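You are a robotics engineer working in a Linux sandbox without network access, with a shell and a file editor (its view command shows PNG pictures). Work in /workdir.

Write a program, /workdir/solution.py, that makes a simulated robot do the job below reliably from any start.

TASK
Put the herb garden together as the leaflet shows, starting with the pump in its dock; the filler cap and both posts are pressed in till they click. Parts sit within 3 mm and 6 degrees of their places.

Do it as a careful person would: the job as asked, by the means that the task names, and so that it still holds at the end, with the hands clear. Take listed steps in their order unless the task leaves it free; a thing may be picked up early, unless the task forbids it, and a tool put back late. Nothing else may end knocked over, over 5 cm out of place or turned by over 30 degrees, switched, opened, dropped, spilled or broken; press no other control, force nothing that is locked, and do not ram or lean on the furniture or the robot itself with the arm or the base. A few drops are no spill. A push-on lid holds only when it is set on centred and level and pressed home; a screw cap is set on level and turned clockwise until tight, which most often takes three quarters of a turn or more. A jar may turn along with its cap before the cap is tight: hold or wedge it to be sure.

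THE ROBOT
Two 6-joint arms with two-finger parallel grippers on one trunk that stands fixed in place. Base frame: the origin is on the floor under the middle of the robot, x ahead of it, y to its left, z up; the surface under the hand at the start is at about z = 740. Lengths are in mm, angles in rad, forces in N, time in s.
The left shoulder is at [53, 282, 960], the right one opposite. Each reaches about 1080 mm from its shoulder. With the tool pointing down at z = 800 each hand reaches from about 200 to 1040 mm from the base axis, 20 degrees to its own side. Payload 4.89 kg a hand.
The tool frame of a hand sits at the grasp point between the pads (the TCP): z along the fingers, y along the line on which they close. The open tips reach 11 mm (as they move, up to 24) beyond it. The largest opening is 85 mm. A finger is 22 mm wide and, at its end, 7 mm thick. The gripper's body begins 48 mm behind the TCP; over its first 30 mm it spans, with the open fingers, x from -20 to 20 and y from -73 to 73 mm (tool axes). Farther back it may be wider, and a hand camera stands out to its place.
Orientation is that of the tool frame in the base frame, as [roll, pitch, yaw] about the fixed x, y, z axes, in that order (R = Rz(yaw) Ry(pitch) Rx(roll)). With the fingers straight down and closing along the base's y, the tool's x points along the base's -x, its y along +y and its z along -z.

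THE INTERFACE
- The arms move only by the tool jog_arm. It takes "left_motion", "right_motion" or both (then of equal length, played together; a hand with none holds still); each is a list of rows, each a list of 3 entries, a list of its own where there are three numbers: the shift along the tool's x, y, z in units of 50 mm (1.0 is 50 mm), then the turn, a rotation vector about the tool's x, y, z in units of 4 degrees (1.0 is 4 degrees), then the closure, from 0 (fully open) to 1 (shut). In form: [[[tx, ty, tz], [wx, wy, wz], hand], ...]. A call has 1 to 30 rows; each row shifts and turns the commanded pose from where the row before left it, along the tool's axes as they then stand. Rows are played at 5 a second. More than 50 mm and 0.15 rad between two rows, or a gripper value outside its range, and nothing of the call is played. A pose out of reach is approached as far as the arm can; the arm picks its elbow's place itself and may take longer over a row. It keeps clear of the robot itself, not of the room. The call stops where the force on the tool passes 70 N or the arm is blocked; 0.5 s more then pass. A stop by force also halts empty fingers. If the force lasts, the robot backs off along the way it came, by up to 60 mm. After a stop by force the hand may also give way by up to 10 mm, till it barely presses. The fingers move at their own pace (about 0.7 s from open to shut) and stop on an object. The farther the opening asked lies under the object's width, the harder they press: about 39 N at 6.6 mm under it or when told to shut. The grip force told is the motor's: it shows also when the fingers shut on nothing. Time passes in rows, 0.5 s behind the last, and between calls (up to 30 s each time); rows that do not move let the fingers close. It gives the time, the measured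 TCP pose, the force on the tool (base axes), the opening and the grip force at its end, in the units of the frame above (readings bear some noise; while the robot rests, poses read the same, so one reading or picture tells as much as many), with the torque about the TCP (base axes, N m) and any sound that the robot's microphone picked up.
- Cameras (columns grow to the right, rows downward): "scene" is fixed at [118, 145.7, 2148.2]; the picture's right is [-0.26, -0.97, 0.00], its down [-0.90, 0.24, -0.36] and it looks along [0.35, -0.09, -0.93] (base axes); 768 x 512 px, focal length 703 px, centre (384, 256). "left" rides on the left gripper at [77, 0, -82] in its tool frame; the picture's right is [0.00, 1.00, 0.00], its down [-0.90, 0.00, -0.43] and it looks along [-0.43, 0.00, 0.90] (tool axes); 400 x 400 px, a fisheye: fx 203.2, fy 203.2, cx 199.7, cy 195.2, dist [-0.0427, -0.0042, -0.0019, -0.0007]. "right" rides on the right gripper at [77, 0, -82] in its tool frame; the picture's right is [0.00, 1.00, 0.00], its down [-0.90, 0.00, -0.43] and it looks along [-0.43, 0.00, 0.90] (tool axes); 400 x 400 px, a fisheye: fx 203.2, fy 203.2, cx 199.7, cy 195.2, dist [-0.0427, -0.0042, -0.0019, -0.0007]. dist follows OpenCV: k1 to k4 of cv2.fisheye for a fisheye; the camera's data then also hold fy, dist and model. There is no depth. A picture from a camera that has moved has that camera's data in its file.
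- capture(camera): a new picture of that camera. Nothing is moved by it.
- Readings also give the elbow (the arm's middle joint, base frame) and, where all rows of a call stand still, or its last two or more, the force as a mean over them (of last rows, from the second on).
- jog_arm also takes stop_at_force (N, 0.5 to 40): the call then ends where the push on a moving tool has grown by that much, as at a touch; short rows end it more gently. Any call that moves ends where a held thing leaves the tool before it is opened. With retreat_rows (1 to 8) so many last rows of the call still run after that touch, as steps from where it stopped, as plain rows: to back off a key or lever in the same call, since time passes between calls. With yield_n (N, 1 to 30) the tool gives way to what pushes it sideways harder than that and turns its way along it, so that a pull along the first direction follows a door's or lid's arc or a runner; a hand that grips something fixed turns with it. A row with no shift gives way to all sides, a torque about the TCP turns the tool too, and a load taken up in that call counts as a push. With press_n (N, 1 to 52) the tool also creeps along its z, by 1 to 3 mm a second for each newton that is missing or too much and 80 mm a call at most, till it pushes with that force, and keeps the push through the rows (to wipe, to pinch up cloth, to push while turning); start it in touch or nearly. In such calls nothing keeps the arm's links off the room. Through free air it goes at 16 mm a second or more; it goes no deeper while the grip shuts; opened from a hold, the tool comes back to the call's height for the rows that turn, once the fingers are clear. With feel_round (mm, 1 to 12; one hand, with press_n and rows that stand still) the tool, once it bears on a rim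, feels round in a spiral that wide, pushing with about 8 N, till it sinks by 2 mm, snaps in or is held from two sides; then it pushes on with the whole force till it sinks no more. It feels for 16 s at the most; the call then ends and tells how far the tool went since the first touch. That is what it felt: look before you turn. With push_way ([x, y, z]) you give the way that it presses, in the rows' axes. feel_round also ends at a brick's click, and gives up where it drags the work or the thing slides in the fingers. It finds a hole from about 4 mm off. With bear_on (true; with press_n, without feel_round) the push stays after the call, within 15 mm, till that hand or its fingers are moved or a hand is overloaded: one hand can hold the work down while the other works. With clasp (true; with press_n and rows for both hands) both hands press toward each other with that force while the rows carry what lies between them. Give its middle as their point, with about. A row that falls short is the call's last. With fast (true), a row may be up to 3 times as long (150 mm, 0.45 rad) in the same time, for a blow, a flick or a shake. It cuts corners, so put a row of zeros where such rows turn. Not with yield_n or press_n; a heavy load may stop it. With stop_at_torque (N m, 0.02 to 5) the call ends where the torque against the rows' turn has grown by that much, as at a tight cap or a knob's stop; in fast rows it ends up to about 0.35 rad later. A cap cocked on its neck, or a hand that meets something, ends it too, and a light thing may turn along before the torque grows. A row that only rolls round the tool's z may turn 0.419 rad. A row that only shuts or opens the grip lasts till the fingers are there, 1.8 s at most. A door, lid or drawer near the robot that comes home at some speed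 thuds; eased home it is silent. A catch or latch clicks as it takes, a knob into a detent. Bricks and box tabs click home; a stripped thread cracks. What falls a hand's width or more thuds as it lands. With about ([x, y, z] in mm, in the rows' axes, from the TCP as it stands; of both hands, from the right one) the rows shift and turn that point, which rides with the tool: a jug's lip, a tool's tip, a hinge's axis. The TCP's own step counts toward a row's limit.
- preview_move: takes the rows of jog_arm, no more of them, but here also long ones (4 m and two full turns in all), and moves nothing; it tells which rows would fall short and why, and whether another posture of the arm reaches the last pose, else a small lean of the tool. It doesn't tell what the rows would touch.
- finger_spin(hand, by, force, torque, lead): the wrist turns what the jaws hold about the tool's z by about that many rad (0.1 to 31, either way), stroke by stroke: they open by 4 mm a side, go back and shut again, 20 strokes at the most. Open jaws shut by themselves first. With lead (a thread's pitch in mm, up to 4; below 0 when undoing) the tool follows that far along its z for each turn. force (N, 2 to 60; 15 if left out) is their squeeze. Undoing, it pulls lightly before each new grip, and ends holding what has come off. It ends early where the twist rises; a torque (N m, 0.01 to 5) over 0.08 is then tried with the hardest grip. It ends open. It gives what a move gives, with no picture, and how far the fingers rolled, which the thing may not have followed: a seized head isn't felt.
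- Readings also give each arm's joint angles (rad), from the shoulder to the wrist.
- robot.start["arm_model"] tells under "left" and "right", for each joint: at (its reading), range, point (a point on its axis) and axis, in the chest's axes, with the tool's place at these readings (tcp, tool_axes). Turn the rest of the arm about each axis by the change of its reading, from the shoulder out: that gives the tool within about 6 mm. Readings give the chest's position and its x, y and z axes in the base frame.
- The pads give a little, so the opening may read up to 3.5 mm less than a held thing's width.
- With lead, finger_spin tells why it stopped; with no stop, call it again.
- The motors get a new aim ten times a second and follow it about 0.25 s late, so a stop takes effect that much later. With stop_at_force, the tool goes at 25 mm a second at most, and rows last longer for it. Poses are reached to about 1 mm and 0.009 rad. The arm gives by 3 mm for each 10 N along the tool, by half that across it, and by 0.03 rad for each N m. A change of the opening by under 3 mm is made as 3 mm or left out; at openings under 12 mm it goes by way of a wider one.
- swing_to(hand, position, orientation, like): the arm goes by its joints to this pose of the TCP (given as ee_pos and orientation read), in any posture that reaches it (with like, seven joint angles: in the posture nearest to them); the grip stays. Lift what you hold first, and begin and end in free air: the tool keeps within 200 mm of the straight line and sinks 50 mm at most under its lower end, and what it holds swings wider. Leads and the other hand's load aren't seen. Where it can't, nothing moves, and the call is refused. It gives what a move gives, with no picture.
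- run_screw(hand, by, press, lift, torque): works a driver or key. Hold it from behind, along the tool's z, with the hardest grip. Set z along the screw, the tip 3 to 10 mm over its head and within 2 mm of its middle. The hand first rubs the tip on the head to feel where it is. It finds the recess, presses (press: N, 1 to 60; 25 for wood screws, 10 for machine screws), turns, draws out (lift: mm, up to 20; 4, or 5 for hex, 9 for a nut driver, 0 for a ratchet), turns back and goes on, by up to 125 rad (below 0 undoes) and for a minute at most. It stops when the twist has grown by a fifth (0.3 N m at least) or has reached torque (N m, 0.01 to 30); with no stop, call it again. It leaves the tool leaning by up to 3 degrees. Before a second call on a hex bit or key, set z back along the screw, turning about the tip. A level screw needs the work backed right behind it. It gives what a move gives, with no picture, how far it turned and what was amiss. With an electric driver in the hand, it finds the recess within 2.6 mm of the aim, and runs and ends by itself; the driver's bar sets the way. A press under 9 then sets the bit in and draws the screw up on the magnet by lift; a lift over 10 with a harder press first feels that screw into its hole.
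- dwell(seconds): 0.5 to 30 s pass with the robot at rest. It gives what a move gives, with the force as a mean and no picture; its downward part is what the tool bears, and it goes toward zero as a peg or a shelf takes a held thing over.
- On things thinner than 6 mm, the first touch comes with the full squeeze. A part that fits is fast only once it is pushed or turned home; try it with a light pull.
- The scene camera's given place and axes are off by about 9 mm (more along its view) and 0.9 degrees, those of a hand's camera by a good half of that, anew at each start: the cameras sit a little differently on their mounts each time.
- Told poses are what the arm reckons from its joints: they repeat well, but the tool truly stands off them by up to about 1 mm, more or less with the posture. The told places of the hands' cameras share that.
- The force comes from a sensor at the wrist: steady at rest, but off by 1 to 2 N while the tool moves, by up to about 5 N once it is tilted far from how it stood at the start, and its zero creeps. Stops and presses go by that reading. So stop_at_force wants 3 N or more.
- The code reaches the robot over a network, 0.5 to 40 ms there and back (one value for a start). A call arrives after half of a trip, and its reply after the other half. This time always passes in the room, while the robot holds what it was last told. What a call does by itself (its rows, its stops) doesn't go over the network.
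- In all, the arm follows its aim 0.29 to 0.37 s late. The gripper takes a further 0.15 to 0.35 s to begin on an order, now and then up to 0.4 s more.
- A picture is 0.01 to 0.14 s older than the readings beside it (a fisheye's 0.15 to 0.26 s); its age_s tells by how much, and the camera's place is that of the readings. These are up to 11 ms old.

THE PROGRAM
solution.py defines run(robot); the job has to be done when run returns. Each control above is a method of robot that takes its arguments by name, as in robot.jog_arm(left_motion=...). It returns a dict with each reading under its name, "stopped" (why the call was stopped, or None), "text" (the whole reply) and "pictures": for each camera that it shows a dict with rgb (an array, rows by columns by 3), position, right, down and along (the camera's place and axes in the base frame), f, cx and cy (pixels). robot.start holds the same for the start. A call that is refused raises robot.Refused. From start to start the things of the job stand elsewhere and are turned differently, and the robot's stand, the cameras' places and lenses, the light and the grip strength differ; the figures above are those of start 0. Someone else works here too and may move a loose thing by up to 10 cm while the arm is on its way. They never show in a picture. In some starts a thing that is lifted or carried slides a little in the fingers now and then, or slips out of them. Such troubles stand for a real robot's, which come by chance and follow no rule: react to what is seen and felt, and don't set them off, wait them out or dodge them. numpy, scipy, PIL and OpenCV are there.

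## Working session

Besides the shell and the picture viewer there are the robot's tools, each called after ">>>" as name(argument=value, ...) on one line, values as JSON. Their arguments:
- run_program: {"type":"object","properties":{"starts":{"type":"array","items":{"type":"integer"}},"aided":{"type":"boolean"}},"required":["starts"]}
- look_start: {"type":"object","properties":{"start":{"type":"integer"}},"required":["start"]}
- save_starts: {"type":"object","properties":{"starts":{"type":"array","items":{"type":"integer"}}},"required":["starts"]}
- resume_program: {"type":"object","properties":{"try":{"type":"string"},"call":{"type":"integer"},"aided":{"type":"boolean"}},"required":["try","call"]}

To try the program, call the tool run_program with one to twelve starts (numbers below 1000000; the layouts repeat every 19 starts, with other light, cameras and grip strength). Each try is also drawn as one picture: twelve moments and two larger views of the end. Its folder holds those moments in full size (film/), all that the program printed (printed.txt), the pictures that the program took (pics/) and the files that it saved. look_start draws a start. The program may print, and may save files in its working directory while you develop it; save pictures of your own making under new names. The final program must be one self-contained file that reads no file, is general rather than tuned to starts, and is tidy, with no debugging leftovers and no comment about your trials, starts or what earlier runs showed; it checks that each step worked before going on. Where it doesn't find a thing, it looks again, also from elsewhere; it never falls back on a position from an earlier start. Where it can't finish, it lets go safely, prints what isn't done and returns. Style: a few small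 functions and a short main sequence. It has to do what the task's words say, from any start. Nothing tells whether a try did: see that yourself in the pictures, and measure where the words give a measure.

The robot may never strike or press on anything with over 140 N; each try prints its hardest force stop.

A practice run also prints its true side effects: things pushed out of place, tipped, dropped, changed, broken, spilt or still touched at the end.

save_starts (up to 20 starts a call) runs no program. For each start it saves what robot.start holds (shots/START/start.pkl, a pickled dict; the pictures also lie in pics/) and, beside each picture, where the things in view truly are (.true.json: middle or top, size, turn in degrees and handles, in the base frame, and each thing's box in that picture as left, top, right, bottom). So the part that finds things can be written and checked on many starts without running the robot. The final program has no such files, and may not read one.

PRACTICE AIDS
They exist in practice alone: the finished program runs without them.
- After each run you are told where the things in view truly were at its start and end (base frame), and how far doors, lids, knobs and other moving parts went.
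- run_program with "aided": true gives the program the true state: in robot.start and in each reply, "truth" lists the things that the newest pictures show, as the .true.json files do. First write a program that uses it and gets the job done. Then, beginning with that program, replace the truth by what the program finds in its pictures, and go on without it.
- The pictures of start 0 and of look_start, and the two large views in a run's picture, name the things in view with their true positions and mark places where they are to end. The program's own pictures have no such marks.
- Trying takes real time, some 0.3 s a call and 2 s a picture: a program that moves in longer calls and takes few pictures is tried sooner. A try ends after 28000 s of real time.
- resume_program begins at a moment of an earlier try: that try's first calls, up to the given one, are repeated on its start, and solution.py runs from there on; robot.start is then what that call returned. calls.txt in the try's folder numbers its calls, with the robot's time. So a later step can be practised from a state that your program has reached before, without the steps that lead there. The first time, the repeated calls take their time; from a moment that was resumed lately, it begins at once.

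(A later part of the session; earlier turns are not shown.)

```bash
cd /workdir && wc -l src/*.py && cat src/a_frames.py src/b_vision.py src/c_hand.py
```

```text
   49 src/a_frames.py
  153 src/b_vision.py
  108 src/c_hand.py
   90 src/d_kit.py
   96 src/e_plan.py
  209 src/f_bench.py
  705 total
"""Puts the herb garden together with the two hands and their cameras. Lengths in mm, angles in degrees."""
from dataclasses import dataclass

import cv2
import numpy as np
from numpy.linalg import inv, norm
from scipy.ndimage import gaussian_filter1d, map_coordinates
from scipy.optimize import least_squares
from scipy.spatial.transform import Rotation


class Trouble(Exception):
    """A step did not work out."""


# ---------------------------------------------------------------- poses

def frame(x=0, y=0, z=0, yaw=0, pitch=0, roll=0):
    """A 4 x 4 pose, or a stack of them where the arguments are arrays."""
    values = np.stack(np.broadcast_arrays(x, y, z, yaw, pitch, roll), -1).astype(float)
    flat = values.reshape(-1, 6)
    poses = np.tile(np.eye(4), (len(flat), 1, 1))
    poses[:, :3, :3] = Rotation.from_euler('ZYX', flat[:, 3:], degrees=True).as_matrix()
    poses[:, :3, 3] = flat[:, :3]
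    return poses.reshape(values.shape[:-1] + (4, 4))


def numbers(pose):
    """The arguments of frame that give this pose."""
    (xx, _, _), (xy, _, _), (xz, yz, zz) = pose[:3, :3]
    return np.r_[pose[:3, 3], np.degrees([np.arctan2(xy, xx), np.arctan2(-xz, np.hypot(xx, xy)), np.arctan2(yz, zz)])]


def carry(pose, points):
    """Points given in a pose's own frame, in the frame around it."""
    return points @ np.swapaxes(pose[..., :3, :3], -1, -2) + pose[..., None, :3, 3]


def unit(vectors):
    return vectors / (norm(vectors, axis=-1, keepdims=True) + 1e-9)


def gap(a, b):
    return norm(a[:3, 3] - b[:3, 3])


UP = np.array([0., 0., 1.])
DOWN = frame(pitch=180)  # a tool with its fingers straight down and its camera toward the robot

# ---------------------------------------------------------------- seeing

GREEN, WHITE, BLUE, RED, BLACK, BROWN, PALE = range(7)


def tints(rgb):
    """One map for each colour, bright where the picture has that colour."""
    r, g, b = rgb.astype(float).transpose(2, 0, 1)
    green = g - (r + b) / 2
    black = -90 * np.log(np.maximum(r, b) + 30)
    brown = np.minimum(3 * (r - g), 150 - r)
    pale = 3 * np.minimum.reduce([g - b, g - r + 15, 0.17 * g - green]) + 0.6 * g
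    return np.stack([green, np.minimum(r, b), (b - r) / 2, (r - g) / 2, black, brown, pale])


def edges(colour, rings, hole, screen=(0, 0)):
    """Points on the edges of a solid (or hole) whose corners lie in these level rings.

    A row holds the point, the normals of the two faces that meet there, the solid's colour,
    and the height and radius of a disc that may screen it from view."""
    around, upward = np.roll(rings, -1, 1) - rings, np.diff(rings, axis=0)
    walls = unit(np.cross(around[:-1], upward)) * (-1 if hole else 1)
    lid = np.broadcast_to(UP, walls[:1].shape)
    faces = np.concatenate([-lid, walls, lid])
    groups = [(rings, around, faces[:-1], faces[1:]), (rings[:-1], upward, np.roll(walls, 1, 1), walls)]
    rows = []
    for group in groups[:1 if hole else 2]:
        for start, run, a, b in zip(*(part.reshape(-1, 3) for part in group)):
            count = int(norm(run) ** 0.6 / 1.6) + 1
            rows += [np.r_[start + run * (i + 0.5) / count, a, b, colour, screen] for i in range(count)]
    return np.array(rows)


def turned(colour, *profile, at=(0, 0), hole=False, screen=(0, 0)):
    """A round solid from pairs of height and radius."""
    turn = np.radians(np.arange(0, 360, 15))
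    rings = [np.c_[at[0] + r * np.cos(turn), at[1] + r * np.sin(turn), 0 * turn + z] for z, r in profile]
    return edges(colour, np.array(rings), hole, screen)


def block(colour, length, width, foot, top, at=(0, 0), hole=False):
    corners = np.array([[1, -1], [1, 1], [-1, 1], [-1, -1]]) * (length / 2, width / 2) + at
    return edges(colour, np.array([np.c_[corners, [z] * 4] for z in (foot, top)]), hole)


class View:
    """A picture of a hand's camera, with the hand itself blanked out."""

    def __init__(self, hand, picture):
        self.hand, self.pose, self.lens = hand, hand.pose, picture
        blank = np.full(picture['rgb'].shape[:2], 1, np.uint8)
        cv2.circle(blank, (round(picture['cx']), round(picture['cy'])), round(picture['f']), 0, -1)
        for *centre, radius in gripper(hand.width):
            seen = carry(inv(hand.mount), np.array([centre]))
            size = picture['f'] * (radius + 4) / norm(seen)
            cv2.circle(blank, tuple(self.pixels(seen)[0].astype(int).tolist()), int(size), 1, -1)
        self.tints = np.where(blank, np.nan, tints(picture['rgb']))

    def camera(self):
        return self.pose @ self.hand.mount

    def pixels(self, points):
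        """Where points given in the camera's frame show in the picture."""
        lens, aside = self.lens, norm(points[..., :2], axis=-1, keepdims=True) + 1e-9
        angle = np.minimum(np.arctan2(aside, points[..., 2:]), 1.4)
        bent = angle * np.polyval([*lens['dist'][::-1], 1], angle ** 2)
        return points[..., :2] * bent / aside * (lens['f'], lens['fy']) + (lens['cx'], lens['cy'])

    def tint(self, colours, pixels):
        where = np.broadcast_arrays(colours, pixels[..., 1], pixels[..., 0])
        return map_coordinates(self.tints, where, order=1, cval=np.nan)

    def outline(self, shape, poses):
        """The shape's outline at each pose: the pose's index, the points, their outward directions and colours."""
        eyes = (inv(poses) @ self.camera())[:, :3, 3]
        points, a, b = shape[:, :3], shape[:, 3:6], shape[:, 6:9]
        facing_a, facing_b = (eyes @ n.T - (points * n).sum(1) for n in (a, b))
        i, k = np.nonzero(facing_a * facing_b < 0)
        sight = eyes[i] - points[k]
        share = (shape[k, 10] - points[k, 2]) / sight[:, 2]
        shows = (share <= 0) | (norm(points[k, :2] + share[:, None] * sight[:, :2], axis=1) >= shape[k, 11])
        i, k = i[shows], k[shows]
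        return i, points[k], unit(a[k] * abs(facing_b[i, k, None]) + b[k] * abs(facing_a[i, k, None])), shape[k, 9]


def match(shape, poses, views, probe=2.):
    """For each pose, the share of the shape's outline that shows with the right colour inside."""
    hits, seen, whole = np.zeros((3, len(poses)))
    for view in views:
        i, points, outward, colours = view.outline(shape, poses)
        pairs = points[:, None] + outward[:, None] * np.array([[-probe], [probe]])
        inner, outer = view.tint(colours[:, None], view.pixels(carry((inv(view.camera()) @ poses)[i], pairs))).T
        contrast = np.tanh((inner - outer) / 25)
        hits += np.bincount(i, np.nan_to_num(contrast), len(poses))
        seen += np.bincount(i, np.isfinite(contrast), len(poses))
        whole += np.bincount(i, minlength=len(poses))
    return hits / np.maximum(seen, 0.5 * whole / len(views) + 1)


def trace(shape, pose, view, reach):
    """Outline points of the shape, the edges seen within reach (pixels) of them, and the directions across."""
    _, points, outward, colours = view.outline(shape, pose[None])
    placed = inv(view.camera()) @ pose
    expected = view.pixels(carry(placed, points))
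    across = unit(view.pixels(carry(placed, points + outward)) - expected)
    steps = np.arange(-reach - 1.5, reach + 1.6, 0.1)
    profiles = view.tint(colours[:, None], expected[:, None] + across[:, None] * steps[:, None])
    slopes = np.nan_to_num(-10 * gaussian_filter1d(profiles, 7, axis=1, order=1, mode='nearest'))
    offsets = steps[slopes.argmax(1)]
    good = (abs(offsets) < reach) & (slopes.max(1) > 3) & np.isfinite(profiles).all(1)
    return points[good], (expected + across * offsets[:, None])[good], across[good]


def fit(shape, pose, views, spread, mount_spread=(0,) * 6, reaches=(4, 2.5, 1.5, 1.5)):
    """The pose at which the shape's outline lies on the edges in the views.

    The spreads tell how far the pose and the camera's mount may be off; the mount is corrected too."""
    scale = np.r_[spread, mount_spread, 0.4]
    free, hand = np.nonzero(scale)[0], views[-1].hand
    first, mount, shifts = pose, hand.mount, np.zeros(len(scale))

    def apply(values):
        shifts[free] = values * scale[free]
        hand.mount = mount @ frame(*shifts[6:12])
        return first @ frame(*shifts[:6])

    def misfit(values, traces):
        trial = apply(values)
        return np.concatenate([0.3 * values] + [
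            ((view.pixels(carry(inv(view.camera()) @ trial, points)) - found) * across).sum(1) + shifts[12]
            for view, (points, found, across) in zip(views, traces)])

    values = np.zeros(len(free))
    for reach in reaches:
        traces = [trace(shape, pose, view, reach) for view in views]
        values = least_squares(misfit, values, args=(traces,), loss='cauchy', f_scale=0.25 * reach, max_nfev=20).x
        pose = apply(values)
    return pose


def peaks(shape, around, views, span, step, turns, count, apart):
    """The poses on a grid about the given one that match best, at some distance from one another."""
    x, y = (np.arange(-(half // step), half // step + 1) * step for half in span)
    x, y, yaw = (axis.ravel() for axis in np.meshgrid(x, y, turns))
    poses = frame(x, y) @ around @ frame(yaw=yaw)
    sparse = shape[np.random.default_rng(0).permutation(len(shape))[:200]]
    scores = np.concatenate([match(sparse, poses[i:i + 4000], views, 0.7 * step + 1) for i in range(0, len(poses), 4000)])
    best = []
    while len(best) < count and scores.max() > 0:
        best.append(poses[scores.argmax()])
        scores[norm(poses[:, :3, 3] - best[-1][:3, 3], axis=1) < apart] = 0
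    return best

# ---------------------------------------------------------------- the hands

def tip(opening):
    """How far the finger tips reach beyond the TCP."""
    return np.sqrt(57.15 ** 2 - (opening / 2 - 5.4) ** 2) - 32.85


def gripper(opening):
    """Balls (centre and radius, in the tool's frame) that fill the fingers and the palm."""
    side, end = opening / 2, tip(opening)
    pads = [(x, side + 4, end - back, 4) for x in (-7, 0, 7) for back in (4, 12, 22, 33)]
    links = [(side + 7, end - 14), (side + 12, end - 27), (side + 17, end - 39), (side + 23, end - 51),
             (side + 7, end - 45), (side / 2 + 10, end / 2 - 61), (side / 2 + 40, end - 67)]
    palm = [(x, y, -82, 20) for x in (-19, 19) for y in (8, 26)]
    balls = np.array(pads + [(x, y, z, 8) for x in (-6, 6) for y, z in links] + palm)
    return np.vstack([balls, balls * (1, -1, 1, 1)])


class Hand:
    """One arm with its gripper and camera."""

    def __init__(self, robot, side):
        self.robot, self.side, self.out = robot, side, 1 if side == 'left' else -1
        self.read(robot.start)
        self.aim, self.opening = self.pose, 85
        self.held, self.hold = None, None  # the thing in the fingers and its pose in the tool's frame
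        self.rest = frame(400, 290 * self.out, 1060) @ DOWN
        picture = robot.start['pictures'][side]
        camera = frame(*picture['position'])
        camera[:3, :3] = Rotation.from_matrix(np.c_[picture['right'], picture['down'], picture['along']]).as_matrix()
        self.mount = inv(self.pose) @ camera

    def read(self, reply):
        roll, pitch, yaw = np.degrees(reply[self.side + '_orientation'])
        self.pose = frame(*reply[self.side + '_ee_pos'], yaw, pitch, roll)
        self.width, self.force = reply[self.side + '_grip_width'], np.array(reply[self.side + '_force'])
        self.reply = reply

    def play(self, poses, **options):
        """Runs through the poses, one a row, and tells whether the call was stopped."""
        rows = []
        for pose in poses:
            step, self.aim = inv(self.aim) @ pose, pose
            turn = Rotation.from_matrix(step[:3, :3]).as_rotvec(degrees=True)
            rows.append([list(step[:3, 3] / 50), list(turn / 4), 1 - self.opening / 85])
        self.read(self.robot.jog_arm(**{self.side + '_motion': rows}, **options))
        if 'left the tool' in (self.reply['stopped'] or ''):
            self.held = None
        lag = numbers(inv(self.aim) @ self.pose)
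        off_course = self.reply['stopped'] or norm(lag) > 3
        self.aim = self.aim @ frame(*lag * (1 if off_course else 0.3))
        return self.reply['stopped']

    def posture(self, poses):
        """For tool poses: balls that fill the arm, the reach to spare, the arm's bearing and the wrist's twist."""
        shoulder, along = np.array([60, 420 * self.out, 960]), poses[:, :3, 2]
        wrist = poses[:, :3, 3] - 242 * along - shoulder
        bearing = np.arctan2(wrist[:, 1], wrist[:, 0]) + self.out * np.arcsin(134 / norm(wrist[:, :2], axis=1).clip(134))
        across = np.c_[-np.sin(bearing), np.cos(bearing), 0 * bearing]
        link = unit(np.cross(along, across))
        joint = wrist - 100 * link + 134 * self.out * across
        span = norm(joint, axis=1, keepdims=True)
        ahead = (span ** 2 + 425 ** 2 - 392 ** 2) / (2 * span)
        elbow = unit(joint) * ahead + np.cross(unit(joint), across) * np.sqrt((425 ** 2 - ahead ** 2).clip(0))
        centres = [wrist + 130 * along, wrist + 65 * along, wrist, wrist - 100 * link, *np.linspace(joint, elbow, 6)]
        twist = np.arctan2(-(link * poses[:, :3, 1]).sum(1), -(link * poses[:, :3, 0]).sum(1))
        return np.stack(centres, 1) + shoulder, 817 - span[:, 0], np.degrees(bearing), np.degrees(twist)

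    def angles(self, pose):
        """A tool pose as numbers, with the yaw counted within the wrist's travel."""
        values = numbers(pose @ DOWN)
        _, _, bearing, twist = self.posture(pose[None])
        values[3] += 360 * np.round((bearing[0] + twist[0] - values[3]) / 360)
        return values

    def path(self, stops, step=40):
        """Poses at even steps from the present aim through the stops."""
        corners, poses = [self.angles(pose) for pose in [self.aim, *stops]], []
        for a, b in zip(corners, corners[1:]):
            count = int(np.ceil(max(norm(b[:3] - a[:3]) / step, abs(b[3:] - a[3:]).sum() / 7.5)))
            poses += list(frame(*np.linspace(a, b, count + 1).T) @ DOWN)[1:]
        return poses or [stops[-1]]

    def move(self, *stops):
        """Goes through the stops and comes to rest at the last."""
        poses = self.path(stops) + [stops[-1]] * 2
        for first in range(0, len(poses), 30):
            if self.play(poses[first:first + 30]):
                raise Trouble(f'the {self.side} arm was stopped: {self.reply["stopped"]}')

    def creep(self, target, step, force):
        """Goes slowly toward the target and tells whether it touched something on the way."""
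        poses = self.path([target], max(step, gap(self.aim, target) / 27))
        return bool(self.play(poses + [target] * 2, stop_at_force=force))

    def press(self, force):
        """Presses straight down and tells whether that clicked."""
        self.play([self.aim] * 6, press_n=force, push_way=list(-self.aim[2, :3]))
        self.aim = self.pose
        return 'click' in self.reply['text']

    def grip(self, opening):
        self.opening = opening
        self.play([self.aim])

    def look(self):
        return View(self, self.robot.capture(camera=self.side)['pictures'][self.side])
```

```bash
cd /workdir && cat src/d_kit.py src/e_plan.py
```

```text
# ---------------------------------------------------------------- the kit

TABLE, TRAY = 740, 744
ANY_TURN, HALF_TURN = np.arange(0, 360, 10), np.array([0, 180])


@dataclass(eq=False)
class Kind:
    """A kind of part, described in a frame at the middle of its foot."""
    name: str
    shape: np.ndarray       # what the cameras look for
    bodies: list            # what the hands keep clear of: x, y, half length, half width, height, corner radius
    width: float = 0        # between the fingers
    grip: tuple = (0, 0, 0, 0)  # x, y, height of the finger tips and yaw of the grip
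    turns: np.ndarray = None    # the turns that leave the part as it was
    entry: float = 0        # how deep it goes into its seat
    press: float = 0        # the push (N) that makes it click
    squeeze: float = 0      # the opening asked for; only a part that gives needs one


@dataclass(eq=False)
class Step:
    """A step of the leaflet: a part goes into its seat on the base."""
    kind: Kind
    base: Kind
    place: np.ndarray   # of the mate, in the base's frame
    mate: np.ndarray    # the shape that takes the part
    height: float       # of the seated part's foot in the mate's frame


@dataclass(eq=False)
class Thing:
    kind: Kind
    pose: np.ndarray
    loose: bool = True


def round_body(radius, height, x=0, y=0):
    return x, y, radius, radius, height, radius


CELLS = [(x, 22) for x in (-84, -28, 28, 84)]
SOCKETS = [(-134, 22), (134, 22)]
FLOAT_HOLE, FILLER_HOLE, DOCK = (-100, -36), (100, -36), (127, 13)
HOLES = [(cell, 19.3) for cell in CELLS] + [(FLOAT_HOLE, 7.1), (FILLER_HOLE, 12.8)]

TANK = Kind('tank', np.vstack([block(WHITE, 310, 131.4, 0, 67), block(BLACK, 36, 47, 7, 16, at=DOCK)]),
            [(0, y, 155, 1.5, 67, 0) for y in (-64.5, 64.5)] + [(x, 0, 1.5, 66, 67, 0) for x in (-153.5, 153.5)])
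ROOM = Kind('room about the tank', None, [(0, 0, 600, 600, 4, 0), (0, 260, 215, 100, 320, 0), (855, 0, 300, 600, 900, 0)])
PUMP = Kind('pump', np.vstack([block(BLACK, 40, 30, 0, 38)] + 3 * [turned(BLUE, (38, 5), (50, 5))]),
            [(0, 0, 20, 15, 38, 0), round_body(5, 50)], 40, (0, 0, 26, 90), HALF_TURN, entry=10)
DECK = Kind('deck', np.vstack([block(GREEN, 309.6, 132, 9.5, 12)]
                              + [turned(GREEN, (9.5, r), (12, r), at=at, hole=True) for at, r in HOLES]),
            [(0, 0, 155, 66, 12, 0), (0, -26, 30, 6, 32, 0)] + [round_body(12.5, 30, *at) for at in SOCKETS],
            12, (0, -26, 16, 0), np.array([0]), entry=9)
BASKET = Kind('basket', np.vstack([turned(BLACK, (47.3, 15.5), (47.4, 15.5)),
                                   turned(BLACK, (36.5, 22.7), (37.5, 22.7), (45.2, 18.5)),
                                   turned(BLACK, (0, 13), (33, 17.5), screen=(37, 22.7))]),
              [round_body(21, 37), round_body(19, 47.5)], 38, (0, 0, 39, 0), ANY_TURN, entry=35)
PELLET = Kind('pellet', turned(BROWN, (0, 9.3), (51, 13.8)), [round_body(13.5, 54)], 27, (0, 0, 44, 0), ANY_TURN, entry=45)
DOME = Kind('dome', np.vstack([turned(PALE, (0, 22.7), (25.6, 22.7), (30.2, 19.3), (35, 9)),
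                               turned(PALE, (23, 19.7), (23.1, 19.7))]),
            [round_body(23, 35)], 46, (0, 0, 10, 0), ANY_TURN, entry=22, squeeze=44.5)
CAP = Kind('filler cap', np.vstack([turned(BLUE, (7, 17), (9.5, 17), screen=(25, 9)), turned(BLUE, (9.5, 9), (25, 9))]),
           [round_body(17, 9.5), round_body(9, 25)], 18, (0, 0, 13, 0), ANY_TURN, entry=7, press=35)
FLOAT = Kind('float stick', np.vstack([turned(WHITE, (0, 6.5), (44, 6.5), screen=(48, 11.5)), turned(WHITE, (46, 11), (50, 11), screen=(75, 8)),
                                       turned(RED, (50, 7), (81, 7), screen=(48, 11))]),
             [round_body(11, 50), round_body(7, 81)], 14, (0, 0, 60, 0), ANY_TURN, entry=46)
POST = Kind('post', np.vstack([turned(WHITE, (0, 8), (152, 8), screen=(162, 5)), turned(BLACK, (152, 4.5), (166, 4.5), screen=(150, 8))]),
            [round_body(8, 166)], 16, (0, 0, 125, 0), ANY_TURN, entry=18, press=35)
BAR = Kind('light bar', np.vstack([block(WHITE, 304, 40, 0, 16), block(GREEN, 200, 14, 15.9, 16)]
                                  + [turned(WHITE, (15, 5.4), (16, 5.4), at=(x, 0), hole=True) for x, _ in SOCKETS]),
           [(0, 0, 152, 20, 16, 0)], 40, (0, 0, 4, 0), HALF_TURN, entry=14)


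def bore(radius, top):
    return turned(GREEN, (top - 2.5, radius), (top, radius), hole=True)


DOCK_RIM = np.vstack([block(BLUE, 47, 36.3, 7, 16), block(BLUE, 42.5, 32, 7, 16, hole=True)])
BASKET_RIM = bore(22.7, 37.5)
PINS = np.vstack([turned(BLACK, (164, 4), (178, 4), at=(x, 0)) for x, _ in SOCKETS])

STEPS = [Step(PUMP, TANK, frame(*DOCK, 0, 90), DOCK_RIM, 7), Step(DECK, TANK, frame(), TANK.shape, 60)]
STEPS += [Step(BASKET, DECK, frame(*cell), bore(19.3, 12), -23) for cell in CELLS]
STEPS += [Step(PELLET, DECK, frame(*cell, -23), BASKET_RIM, 3) for cell in CELLS]
STEPS += [Step(DOME, DECK, frame(*cell, -23), BASKET_RIM, 38.3) for cell in CELLS]
STEPS += [Step(CAP, DECK, frame(*FILLER_HOLE), bore(12.8, 12), 5), Step(FLOAT, DECK, frame(*FLOAT_HOLE), bore(7.1, 12), -33.5)]
STEPS += [Step(POST, DECK, frame(*socket), bore(8.35, 29.4), 12) for socket in SOCKETS[::-1]]
STEPS += [Step(BAR, DECK, frame(0, 22), PINS, 164)]
# ---------------------------------------------------------------- planning

def clearances(things, centres, radii):
    """For each set of balls, the least distance to each of the things."""
    result = []
    for thing in things:
        local, least = carry(inv(thing.pose), centres), np.inf
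        for x, y, length, width, height, corner in thing.kind.bodies:
            beyond = abs(local[..., :2] - (x, y)) - (length - corner, width - corner)
            beside = norm(beyond.clip(0), axis=-1) + beyond.max(-1).clip(None, 0) - corner
            above = local[..., 2] - height
            distance = np.where((beside > 0) & (above > 0), np.hypot(beside, above), np.maximum(beside, above))
            least = np.minimum(least, (distance - radii).min(-1))
        result.append(least)
    return np.stack(result, -1)


def risk(hand, poses, opening, things, comfort=4, load=np.zeros((0, 3))):
    """How tight these tool poses are, in reach and in room; infinite where they can't be taken."""
    arm, spare, _, twist = hand.posture(poses)
    balls = np.vstack([gripper(opening), (83, 0, -95, 30), np.c_[load, np.zeros(len(load))]])
    centres = np.concatenate([carry(poses, balls[:, :3]), arm], 1)
    room = clearances(things, centres, np.r_[balls[:, 3], 45, 45, [58] * 8])
    cost = 20 * np.exp(-room.clip(0) / comfort).sum(1) + 20 * np.exp(-spare.clip(0) / 20) + (twist / 110) ** 2
    return np.where((room.min(1) > 1) & (spare > 4) & (abs(twist) < 165), cost, np.inf)


def raised(poses, by):
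    return frame(z=by) @ poses


def overhead(poses, kind):
    """The poses straight above these from which a hand travels with such a part."""
    return raised(poses, np.maximum(kind.entry + 30, 930 - poses[..., 2, 3]))


def work_risk(hand, poses, thing, things):
    """The risk of gripping or releasing the thing at these tool poses and of rising from there."""
    opening = thing.kind.width + 10
    return risk(hand, poses, opening, things + [thing]) + risk(hand, overhead(poses, thing.kind), opening, things)


def grasps(kind, pitch):
    """Tool poses, in the part's frame, that grip it with the fingers leaning by the pitch."""
    x, y, tips, yaw = kind.grip
    lean = np.radians(abs(pitch))
    turns = kind.turns if len(kind.turns) > 1 else HALF_TURN
    middle = frame(x, y, tips + 11 * (np.cos(lean) + np.sin(lean)), yaw + turns, pitch)
    return middle @ DOWN @ frame(z=11 - tip(kind.width))


def plan(hands, thing, goal, things):
    """The cost, hand and grasp (in the thing's frame) of the best way to bring the thing to the goal."""
    others, best = [other for other in things if other is not thing], (np.inf, None, None)
    for hand in hands:
        for pitch in sorted(range(-60, 61, 10), key=abs):
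            lean_cost = abs(pitch) / 2.5 + 12 * (hand.out * thing.pose[1, 3] < hand.out * goal[1, 3] - 50)
            if lean_cost > best[0]:
                break
            options = grasps(thing.kind, pitch)
            taking = work_risk(hand, thing.pose @ options, thing, others)
            if np.isfinite(taking.min()):
                giving = work_risk(hand, goal @ options, Thing(thing.kind, goal), others)
                costs = lean_cost + taking + (giving.min() if len(thing.kind.turns) > 1 else giving)
                if costs.min() < best[0]:
                    best = costs.min(), hand, options[costs.argmin()]
    return best


def release(hand, kind, hold, goal, things):
    """The best tool pose in which a part, held like this, is at the goal."""
    options = goal @ frame(yaw=kind.turns) @ inv(hold)
    return options[work_risk(hand, options, Thing(kind, goal), things).argmin()]


def route(hand, target, things):
    """Two poses through which the hand and its load get to the target over whatever is in the way."""
    load = np.zeros((0, 3))
    if hand.held:
        load = carry(hand.hold, hand.held.kind.shape[::6, :3] * (1, 1, 0))
    others, best = [thing for thing in things if thing is not hand.held], (np.inf, None)
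    level = max(hand.aim[2, 3], target[2, 3])
    for inward in (0, 60, 150):
        for extra in (0, 25, 50, 90, 130, 180):
            if 0.03 * (inward + extra) > best[0]:
                break
            stops = [frame(*inward * unit(hand.rest[:2, 3] - end[:2, 3]), level + extra - end[2, 3]) @ end
                     for end in (hand.aim, target)]
            path = np.array(hand.path(stops + [target], step=15))
            cost = risk(hand, path, hand.width, others, 10, load).mean() + 0.03 * (inward + extra)
            if cost < best[0]:
                best = cost, stops
    if best[1] is None:
        raise Trouble(f'the {hand.side} hand has no free way')
    return best[1]
```

```bash
cd /workdir && cat src/f_bench.py; cat dev/mk.sh; cat dev/trace.py
```

```text
# ---------------------------------------------------------------- the work

SEEN = 0.42  # the match from which a part counts as seen
LOOSE_PARTS = {'left': {PUMP: 1, CAP: 1, FLOAT: 1, POST: 2, BAR: 1}, 'right': {BASKET: 4, PELLET: 4, DOME: 4}}
PROBES = sorted(((1.2 * x, 1.2 * y) for x in range(-3, 4) for y in range(-2, 3)), key=lambda p: np.hypot(0.8 * p[0], p[1]))[:21]


def is_round(kind):
    return kind.turns is ANY_TURN


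def slack(kind, shift, height=0):
    """The spread of a fit for a part that stands level."""
    return shift, shift, height, 0 if is_round(kind) else shift / 2, 0, 0


def search(kind, views, around, span, count=1):
    """Up to count poses near the given one, within the span (x, y), at which such a part shows."""
    size = abs(kind.shape[:, :2]).max()
    step = 12 if size > 100 else 5
    turn = 0 if is_round(kind) else np.degrees(step / size)
    turns = np.arange(-(30 // turn), 30 // turn + 1) * turn if turn else [0]
    found = []
    for pose in peaks(kind.shape, around, views, span, step, turns, count + 2, size + 10):
        pose = peaks(kind.shape, pose, views, (step, step), step / 3, turn * np.linspace(-0.6, 0.6, 5), 1, 1) or [pose]
        pose = fit(kind.shape, pose[0], views, slack(kind, 3, 0 if size > 100 else 3))
        found.append((match(kind.shape, pose[None], views)[0], pose))
    return [pose for score, pose in sorted(found, key=lambda entry: -entry[0]) if score > SEEN][:count]


def woodiness(points, views):
    """The share of these points that show the reddish table top."""
    reds = np.concatenate([view.tint(RED, view.pixels(carry(inv(view.camera()), points))) for view in views])
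    return (reds > 6).sum() / max(np.isfinite(reds).sum(), 1)


class Bench:
    """What the robot knows of its work place, and what it does there."""

    def __init__(self, robot):
        self.left, self.right = self.hands = Hand(robot, 'left'), Hand(robot, 'right')
        self.things, self.bases, self.trays = [], {}, {}

    def travel(self, hand, *stops):
        """Brings the other hand out of the way and this one through the stops."""
        for other in self.hands:
            if other is not hand and gap(other.aim, other.rest) > 10:
                other.move(*route(other, other.rest, self.things), other.rest)
        hand.move(*route(hand, stops[0], self.things), *stops)

    def look_from(self, hand, x, y, z, yaw):
        """A view from this place, or from the nearest one toward the hand's rest that is free."""
        poses = frame(*np.linspace((x, y, z), hand.rest[:3, 3], 30).T, yaw) @ DOWN
        hand.opening = 85
        self.travel(hand, poses[np.argmax(risk(hand, poses, 85, self.things, 10) < 12)])
        return hand.look()

    def calibrate(self, hand, thing, height):
        """Finds how the camera really sits on the hand, from views of a large part."""
        spots = [(thing.pose @ frame(along))[:2, 3] for along in (-60, 0, 60)]
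        yaws = (-100, 5, 100) if hand is self.left else (-90, 15, 110)
        views = [self.look_from(hand, *spot, height, yaw) for spot, yaw in zip(spots[::-1], yaws)]
        views.append(self.look_from(hand, *spots[1], height + 100, -20 * hand.out))
        thing.pose = fit(thing.kind.shape, thing.pose, views, slack(thing.kind, 8), (6, 6, 10, 0.6, 0.6, 0.6),
                         (14, 9, 6, 4, 2.5, 1.5, 1.5))
        if match(thing.kind.shape, thing.pose[None], views)[0] < SEEN:
            raise Trouble(f'the {hand.side} camera does not see the {thing.kind.name} clearly')

    def find_bases(self):
        """Finds the tank and the deck, and calibrates both cameras on them."""
        self.right.move(self.right.rest)
        views = []
        for x, y in ((700, 150), (820, 250), (600, 50), (600, 350)):
            self.left.move(frame(x, y, 1060) @ DOWN)
            views.append(self.left.look())
            decks = search(DECK, views, frame(780, 250, TRAY), (220, 250))
            tanks = search(TANK, views, frame(820, 0, TABLE, -90), (220, 220))
            if decks and tanks:
                break
        else:
            raise Trouble('the tank or the deck was not found')
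        tank, deck = self.bases[TANK], self.bases[DECK] = Thing(TANK, tanks[0], False), Thing(DECK, decks[0])
        self.things = [tank, deck, Thing(ROOM, tank.pose, False)]
        self.calibrate(self.left, deck, 870)
        tank.pose = self.things[2].pose = fit(TANK.shape, tank.pose, views, slack(TANK, 8), reaches=(9, 6, 4, 2.5))
        self.trays = {'left': deck.pose[:2, 3] + (0, 140), 'right': tank.pose[:2, 3] + (-20, -330)}
        self.survey(self.left)
        self.calibrate(self.right, tank, 890)
        self.survey(self.right)

    def survey(self, hand):
        """Finds the parts that are still loose on and about the tray on this hand's side."""
        x, y = self.trays[hand.side]
        height = 1010 if hand is self.left else 950
        rounds = [[(-110, -30, 0), (0, -10, 60), (90, -30, -25)], [(110, 20, 20), (-20, 50, -60), (-170, 30, 30)]]
        wanted = {kind: count - sum(thing.kind is kind and not thing.loose for thing in self.things)
                  for kind, count in LOOSE_PARTS[hand.side].items()}
        views = []
        for spots in rounds:
            views += [self.look_from(hand, x + dx, y + hand.out * dy, height, hand.out * yaw) for dx, dy, yaw in spots]
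            found = [Thing(kind, pose) for kind, count in wanted.items() if count
                     for pose in search(kind, views, frame(x, y, TRAY), (260, 210), count)]
            if len(found) == sum(wanted.values()):
                break
        for thing in found:
            ring = turned(RED, (0, thing.kind.width / 2 + 8), (1, thing.kind.width / 2 + 8))[:, :3]
            thing.pose[2, 3] = TABLE if woodiness(carry(thing.pose, ring), views) > 0.6 else TRAY
            thing.pose = fit(thing.kind.shape, thing.pose, views, slack(thing.kind, 3))
        self.things = [thing for thing in self.things if not (thing.loose and thing.kind in wanted)] + found

    def sight(self, hand, tool, spot):
        """A close view with the hand turned as in the tool pose and its camera as nearly over the spot as there is room for."""
        aside = (spot - tool @ hand.mount)[:2, 3]
        share, lift = (axis.ravel() for axis in np.meshgrid([0.8, 0.6, 0.4, 0.2, 0], np.arange(40, 200, 15)))
        poses = frame(*aside[:, None] * share, lift) @ tool
        hand.opening = 85
        self.travel(hand, poses[np.argmin(risk(hand, poses, 85, self.things, 10) + 0.1 * lift - 15 * share)])
        return hand.look()

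    def confirm(self, kind, shape, pose, view):
        """The pose near the given one at which the shape shows in the view."""
        pose = fit(shape, pose, [view], slack(kind, 2))
        self.score = match(shape, pose[None], [view])[0]
        return pose

    def take(self, hand, thing, grasp):
        """Grips the thing and lifts it."""
        kind = thing.kind
        thing.pose = self.confirm(kind, kind.shape, thing.pose, self.sight(hand, thing.pose @ grasp, thing.pose))
        if self.score < SEEN:
            raise Trouble(f'the {kind.name} is not where it was')
        clear = max(body[4] for body in kind.bodies) - kind.grip[2] + 10
        hand.opening = kind.width + 10
        self.travel(hand, raised(thing.pose @ grasp, clear + 20), raised(thing.pose @ grasp, clear))
        if hand.creep(thing.pose @ grasp, 4, 5):
            raise Trouble(f'the fingers met something beside the {kind.name}')
        hand.grip(kind.squeeze)
        if abs(hand.width - kind.width) > 4:
            raise Trouble(f'the fingers did not get the {kind.name}')
        x, _, z, _, pitch, _ = numbers(inv(hand.pose) @ thing.pose @ grasp)
        hand.held, hand.hold = thing, frame(x, 0, z, pitch=pitch) @ inv(grasp)
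        hand.look()
        hand.move(overhead(hand.aim, kind))

    def lower(self, hand, target):
        """Lowers what is held to the target; where it lands on a rim, tries again a little aside."""
        height, heading = hand.held.kind.entry + 5, frame(yaw=numbers(target)[3])
        for x, y in PROBES:
            aim = frame(*(heading @ frame(x, y))[:3, 3]) @ target
            hand.move(raised(aim, height))
            error = (aim @ hand.hold - hand.pose @ hand.hold)[:2, 3]
            hand.creep(frame(*error * (norm(error) > 0.5), -7) @ aim, 1.5, 10)
            height = hand.pose[2, 3] - target[2, 3] + 4
            if height < 4 + 3:
                return
        raise Trouble(f'the {hand.held.kind.name} does not go into its seat')

    def put(self, hand, goal):
        """Sets the held thing down at the goal and lets go."""
        thing, kind = hand.held, hand.held.kind
        target = release(hand, kind, hand.hold, goal, [other for other in self.things if other is not thing])
        self.travel(hand, overhead(target, kind), raised(target, kind.entry + 15))
        hand.look()
        self.lower(hand, target)
        if kind.press:
            hand.press(kind.press)
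        thing.pose, hand.held = goal @ frame(yaw=numbers(inv(goal) @ target @ hand.hold)[3]), None
        hand.grip(kind.width + 10)
        hand.move(raised(hand.aim, 50))
        thing.pose = self.confirm(kind, kind.shape, thing.pose, self.sight(hand, target, goal))

    def install(self, step):
        """Brings a loose part into its seat, by way of the table where no hand reaches both."""
        kind, mate = step.kind, self.bases[step.base].pose @ step.place
        thing = min((thing for thing in self.things if thing.kind is kind and thing.loose), key=lambda t: t.pose[0, 3])
        cost, hand, grasp = plan(self.hands, thing, raised(mate, step.height), self.things)
        if cost > 50:
            spot = self.things[2].pose @ frame(0, -150, 0, 90 * (kind is PUMP))
            cost, hand, grasp = plan(self.hands, thing, spot, self.things)
            self.take(hand, thing, grasp)
            self.put(hand, spot)
            cost, hand, grasp = plan(self.hands, thing, raised(mate, step.height), self.things)
        tool = release(hand, kind, inv(grasp), raised(mate, step.height), [other for other in self.things if other is not thing])
        mate = self.confirm(kind, step.mate, mate, self.sight(hand, tool, mate))
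        self.take(hand, thing, grasp)
        self.put(hand, raised(mate, step.height))
        thing.loose = False


def run(robot):
    bench = Bench(robot)
    bench.find_bases()
    for step in STEPS:
        for attempt in range(3):
            try:
                bench.install(step)
                break
            except Trouble:
                if any(hand.held for hand in bench.hands):
                    raise
                for hand in bench.hands:
                    if step.kind in LOOSE_PARTS[hand.side]:
                        hand.grip(step.kind.width + 10)
                        hand.move(raised(hand.aim, 60))
                        bench.survey(hand)
        if step.kind is DECK:
            bench.calibrate(bench.right, bench.bases[DECK], 900)
    for hand in bench.hands:
        bench.travel(hand, hand.rest)
#!/bin/bash
# dev/mk.sh final | dev/mk.sh [run dir to resume from]
cd /workdir; python - "$@" <<'P'
import glob,sys
s='\n'.join(open(f).read() for f in sorted(glob.glob('src/*.py')))
if 'final' not in sys.argv: s+=open('dev/trace.py').read()+f'_RESUME={(sys.argv[1:] or [None])[0]!r}\n'
open('solution.py','w').write(s); compile(s,'s','exec'); print(len(s.split('\n')),'lines')
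P


# ======== development tracing (not part of the final program)
import pickle, time, traceback, sys, glob
_NM={'pump':'water pump','light bar':'light bar','filler cap':'filler cap','float stick':'float stick','pellet':'peat pellet','basket':'grow basket','dome':'sprout dome','deck':'grow deck'}
_KINDS={k.name:k for k in (TANK,ROOM,PUMP,DECK,BASKET,PELLET,DOME,CAP,FLOAT,POST,BAR)}
_LOG=[]; _STATES=[]; _TXT=open('trace.txt','w'); _B=[]
np.set_printoptions(precision=1,suppress=True,linewidth=220)
def _say(*a): print(*a,file=_TXT,flush=True)
def _true(reply,kind,p):
    c=[t for t in reply.get('truth') or [] if t['name']==_NM.get(kind.name)]
    if not c: return None
    t=min(c,key=lambda t:norm(np.array(t['centre'])-p)); return t
def _err(reply,kind,pose):
    h=max(b[4] for b in kind.bodies); mid=(pose@frame(z=h/2))[:3,3]; t=_true(reply,kind,mid)
    return '-' if t is None else f"true-est {np.array(t['centre'])-mid} tilt {t['tilt']}"+('' if is_round(kind) else f" yaw {(t['yaw']-numbers(pose)[3]+90)%180-90:.1f}")
def _caller():
    f=sys._getframe(2); n=[]
    while f and len(n)<3:
        if not f.f_code.co_name.startswith(('_','<')): n.append(f.f_code.co_name)
        f=f.f_back
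    return '/'.join(n[::-1])
_CALLS=[0]; _LAST=[{}]
def _wrap():
    play,look=Hand.play,Hand.look
    def _play(s,poses,**k):
        try: r=play(s,poses,**k)
        except s.robot.Refused as e: _say('REFUSED',e); raise
        _CALLS[0]+=1; t=s.reply['text']; _LAST[0]=s.reply
        extra=[l for l in t.split('\n') if l.split(':')[0].strip() not in s.reply and not l.startswith(('stopped','played')) and l.strip()]
        extra=' | '.join(extra)[:300]+''.join(f' KEY {k}={v}' for k,v in s.reply.items() if not k.startswith(('left','right','chest','stopped','text','t','pictures')))
        r0=r and ('touch' if 'changed by as much' in r else r[:200])
        _say(f"  #{_CALLS[0]} t{s.reply['t']:.0f} {s.side[0]} {_caller()} n{len(poses)} {numbers(s.pose@DOWN)} w{s.width:.1f} F{s.force}",(f'HELD {(s.pose@s.hold)[:3,3]} '+_err(s.reply,s.held.kind,s.pose@s.hold)) if s.held else '',('STOP '+r0) if r else '',extra)
        return r
    def _look(s):
        r=s.robot.capture(camera=s.side); _CALLS[0]+=1; pic=r['pictures'][s.side]; _LAST[0]=r
        _LOG.append(dict(name=_caller(),call=_CALLS[0],side=s.side,pic=pic,pose=s.pose,width=s.width,truth=r.get('truth'),mount=s.mount,held=(s.held.kind.name,s.hold) if s.held else None,things=[(t.kind.name,t.pose.copy(),t.loose) for t in _B[0].things],step=len(_STATES)))
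        _say(f'  #{_CALLS[0]} pic {len(_LOG)-1}'); return View(s,pic)
    Hand.play,Hand.look=_play,_look
    def after(name,note):
        f=getattr(Bench,name,None)
        if f is None: return
        def _g(s,*a,**k):
            try: r=f(s,*a,**k)
            except Trouble as e: _say('TROUBLE',name,e); raise
            _say(name.upper(),note(s,r,*a)); return r
        setattr(Bench,name,_g)
    init=Bench.__init__
    def _init(s,r):
        if r.start['t']>0:
            r.start['pictures']=pickle.load(open('/workdir/shots/0/start.pkl','rb'))['pictures']
        init(s,r); _B.append(s); s._m=[h.mount for h in s.hands]
    Bench.__init__=_init
    after('calibrate',lambda s,r,h,t,*a:f"{h.side} {np.round(numbers(inv(s._m[s.hands.index(h)])@h.mount),2).tolist()} {np.round(numbers(t.pose),2).tolist()} "+_err(_LAST[0],t.kind,t.pose))
    after('survey',lambda s,r,h,*a:'\n    '.join(['']+[f'{t.kind.name} {numbers(t.pose)[:4]} '+_err(_LAST[0],t.kind,t.pose) for t in s.things if t.loose and t.kind in LOOSE_PARTS[h.side]]))
    def _conf(s,r,kind,shape,pose,v,*a):
        _LOG[-1]['confirm']=(kind.name,shape is kind.shape,pose,r)
        return f"{kind.name} {'part' if shape is kind.shape else 'mate'} {numbers(r)[:4]} moved {(numbers(r)-numbers(pose))[:4]} m{match(shape,r[None],[v])[0]:.2f} "+(_err(_LAST[0],kind,r) if shape is kind.shape else '')
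    after('confirm',_conf)
    after('lower',lambda s,r,h,t,*a:f'{h.held.kind.name} foot-goal {(h.pose@h.hold-t@h.hold)[:3,3]}')
    after('install',lambda s,r,step:step.kind.name)
    inst=Bench.install
    def _inst(s,step):
        _STATES.append(dict(call=_CALLS[0],t=max(h.reply['t'] for h in s.hands),step=STEPS.index(step),things=[(t.kind.name,t.pose.copy(),t.loose) for t in s.things],trays=s.trays,hands=[(h.aim,h.opening,h.mount) for h in s.hands]))
        _say(f'STEP {STEPS.index(step)} {step.kind.name} at call {_CALLS[0]}'); return inst(s,step)
    Bench.install=_inst
    fb=Bench.find_bases
    def _fb(s):
        t=s.left.reply['t']
        if t==0: return fb(s)
        st=min(pickle.load(open(f'/workdir/runs/{_RESUME}/states.pkl','rb')),key=lambda x:abs(x['t']-t))
        s.things=[Thing(_KINDS[k],p,l) for k,p,l in st['things']]; s.trays=st['trays']; _CALLS[0]=st['call']
        s.bases={t.kind:t for t in s.things if t.kind in (TANK,DECK)}
        for h,(a,o,m) in zip(s.hands,st['hands']): h.aim,h.opening,h.mount=a,o,m
        _say('RESUMED',st['step'],st['t'],t); del STEPS[:st['step']]
    Bench.find_bases=_fb
_wrap(); _run=run
def run(robot):
    t0=time.time()
    try: _run(robot)
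    except Exception: _say(traceback.format_exc()); print('EXC',traceback.format_exc()[-120:])
    pickle.dump(_LOG,open('log.pkl','wb')); pickle.dump(_STATES,open('states.pkl','wb')); _say('real',time.time()-t0,'cpu',time.process_time())
```

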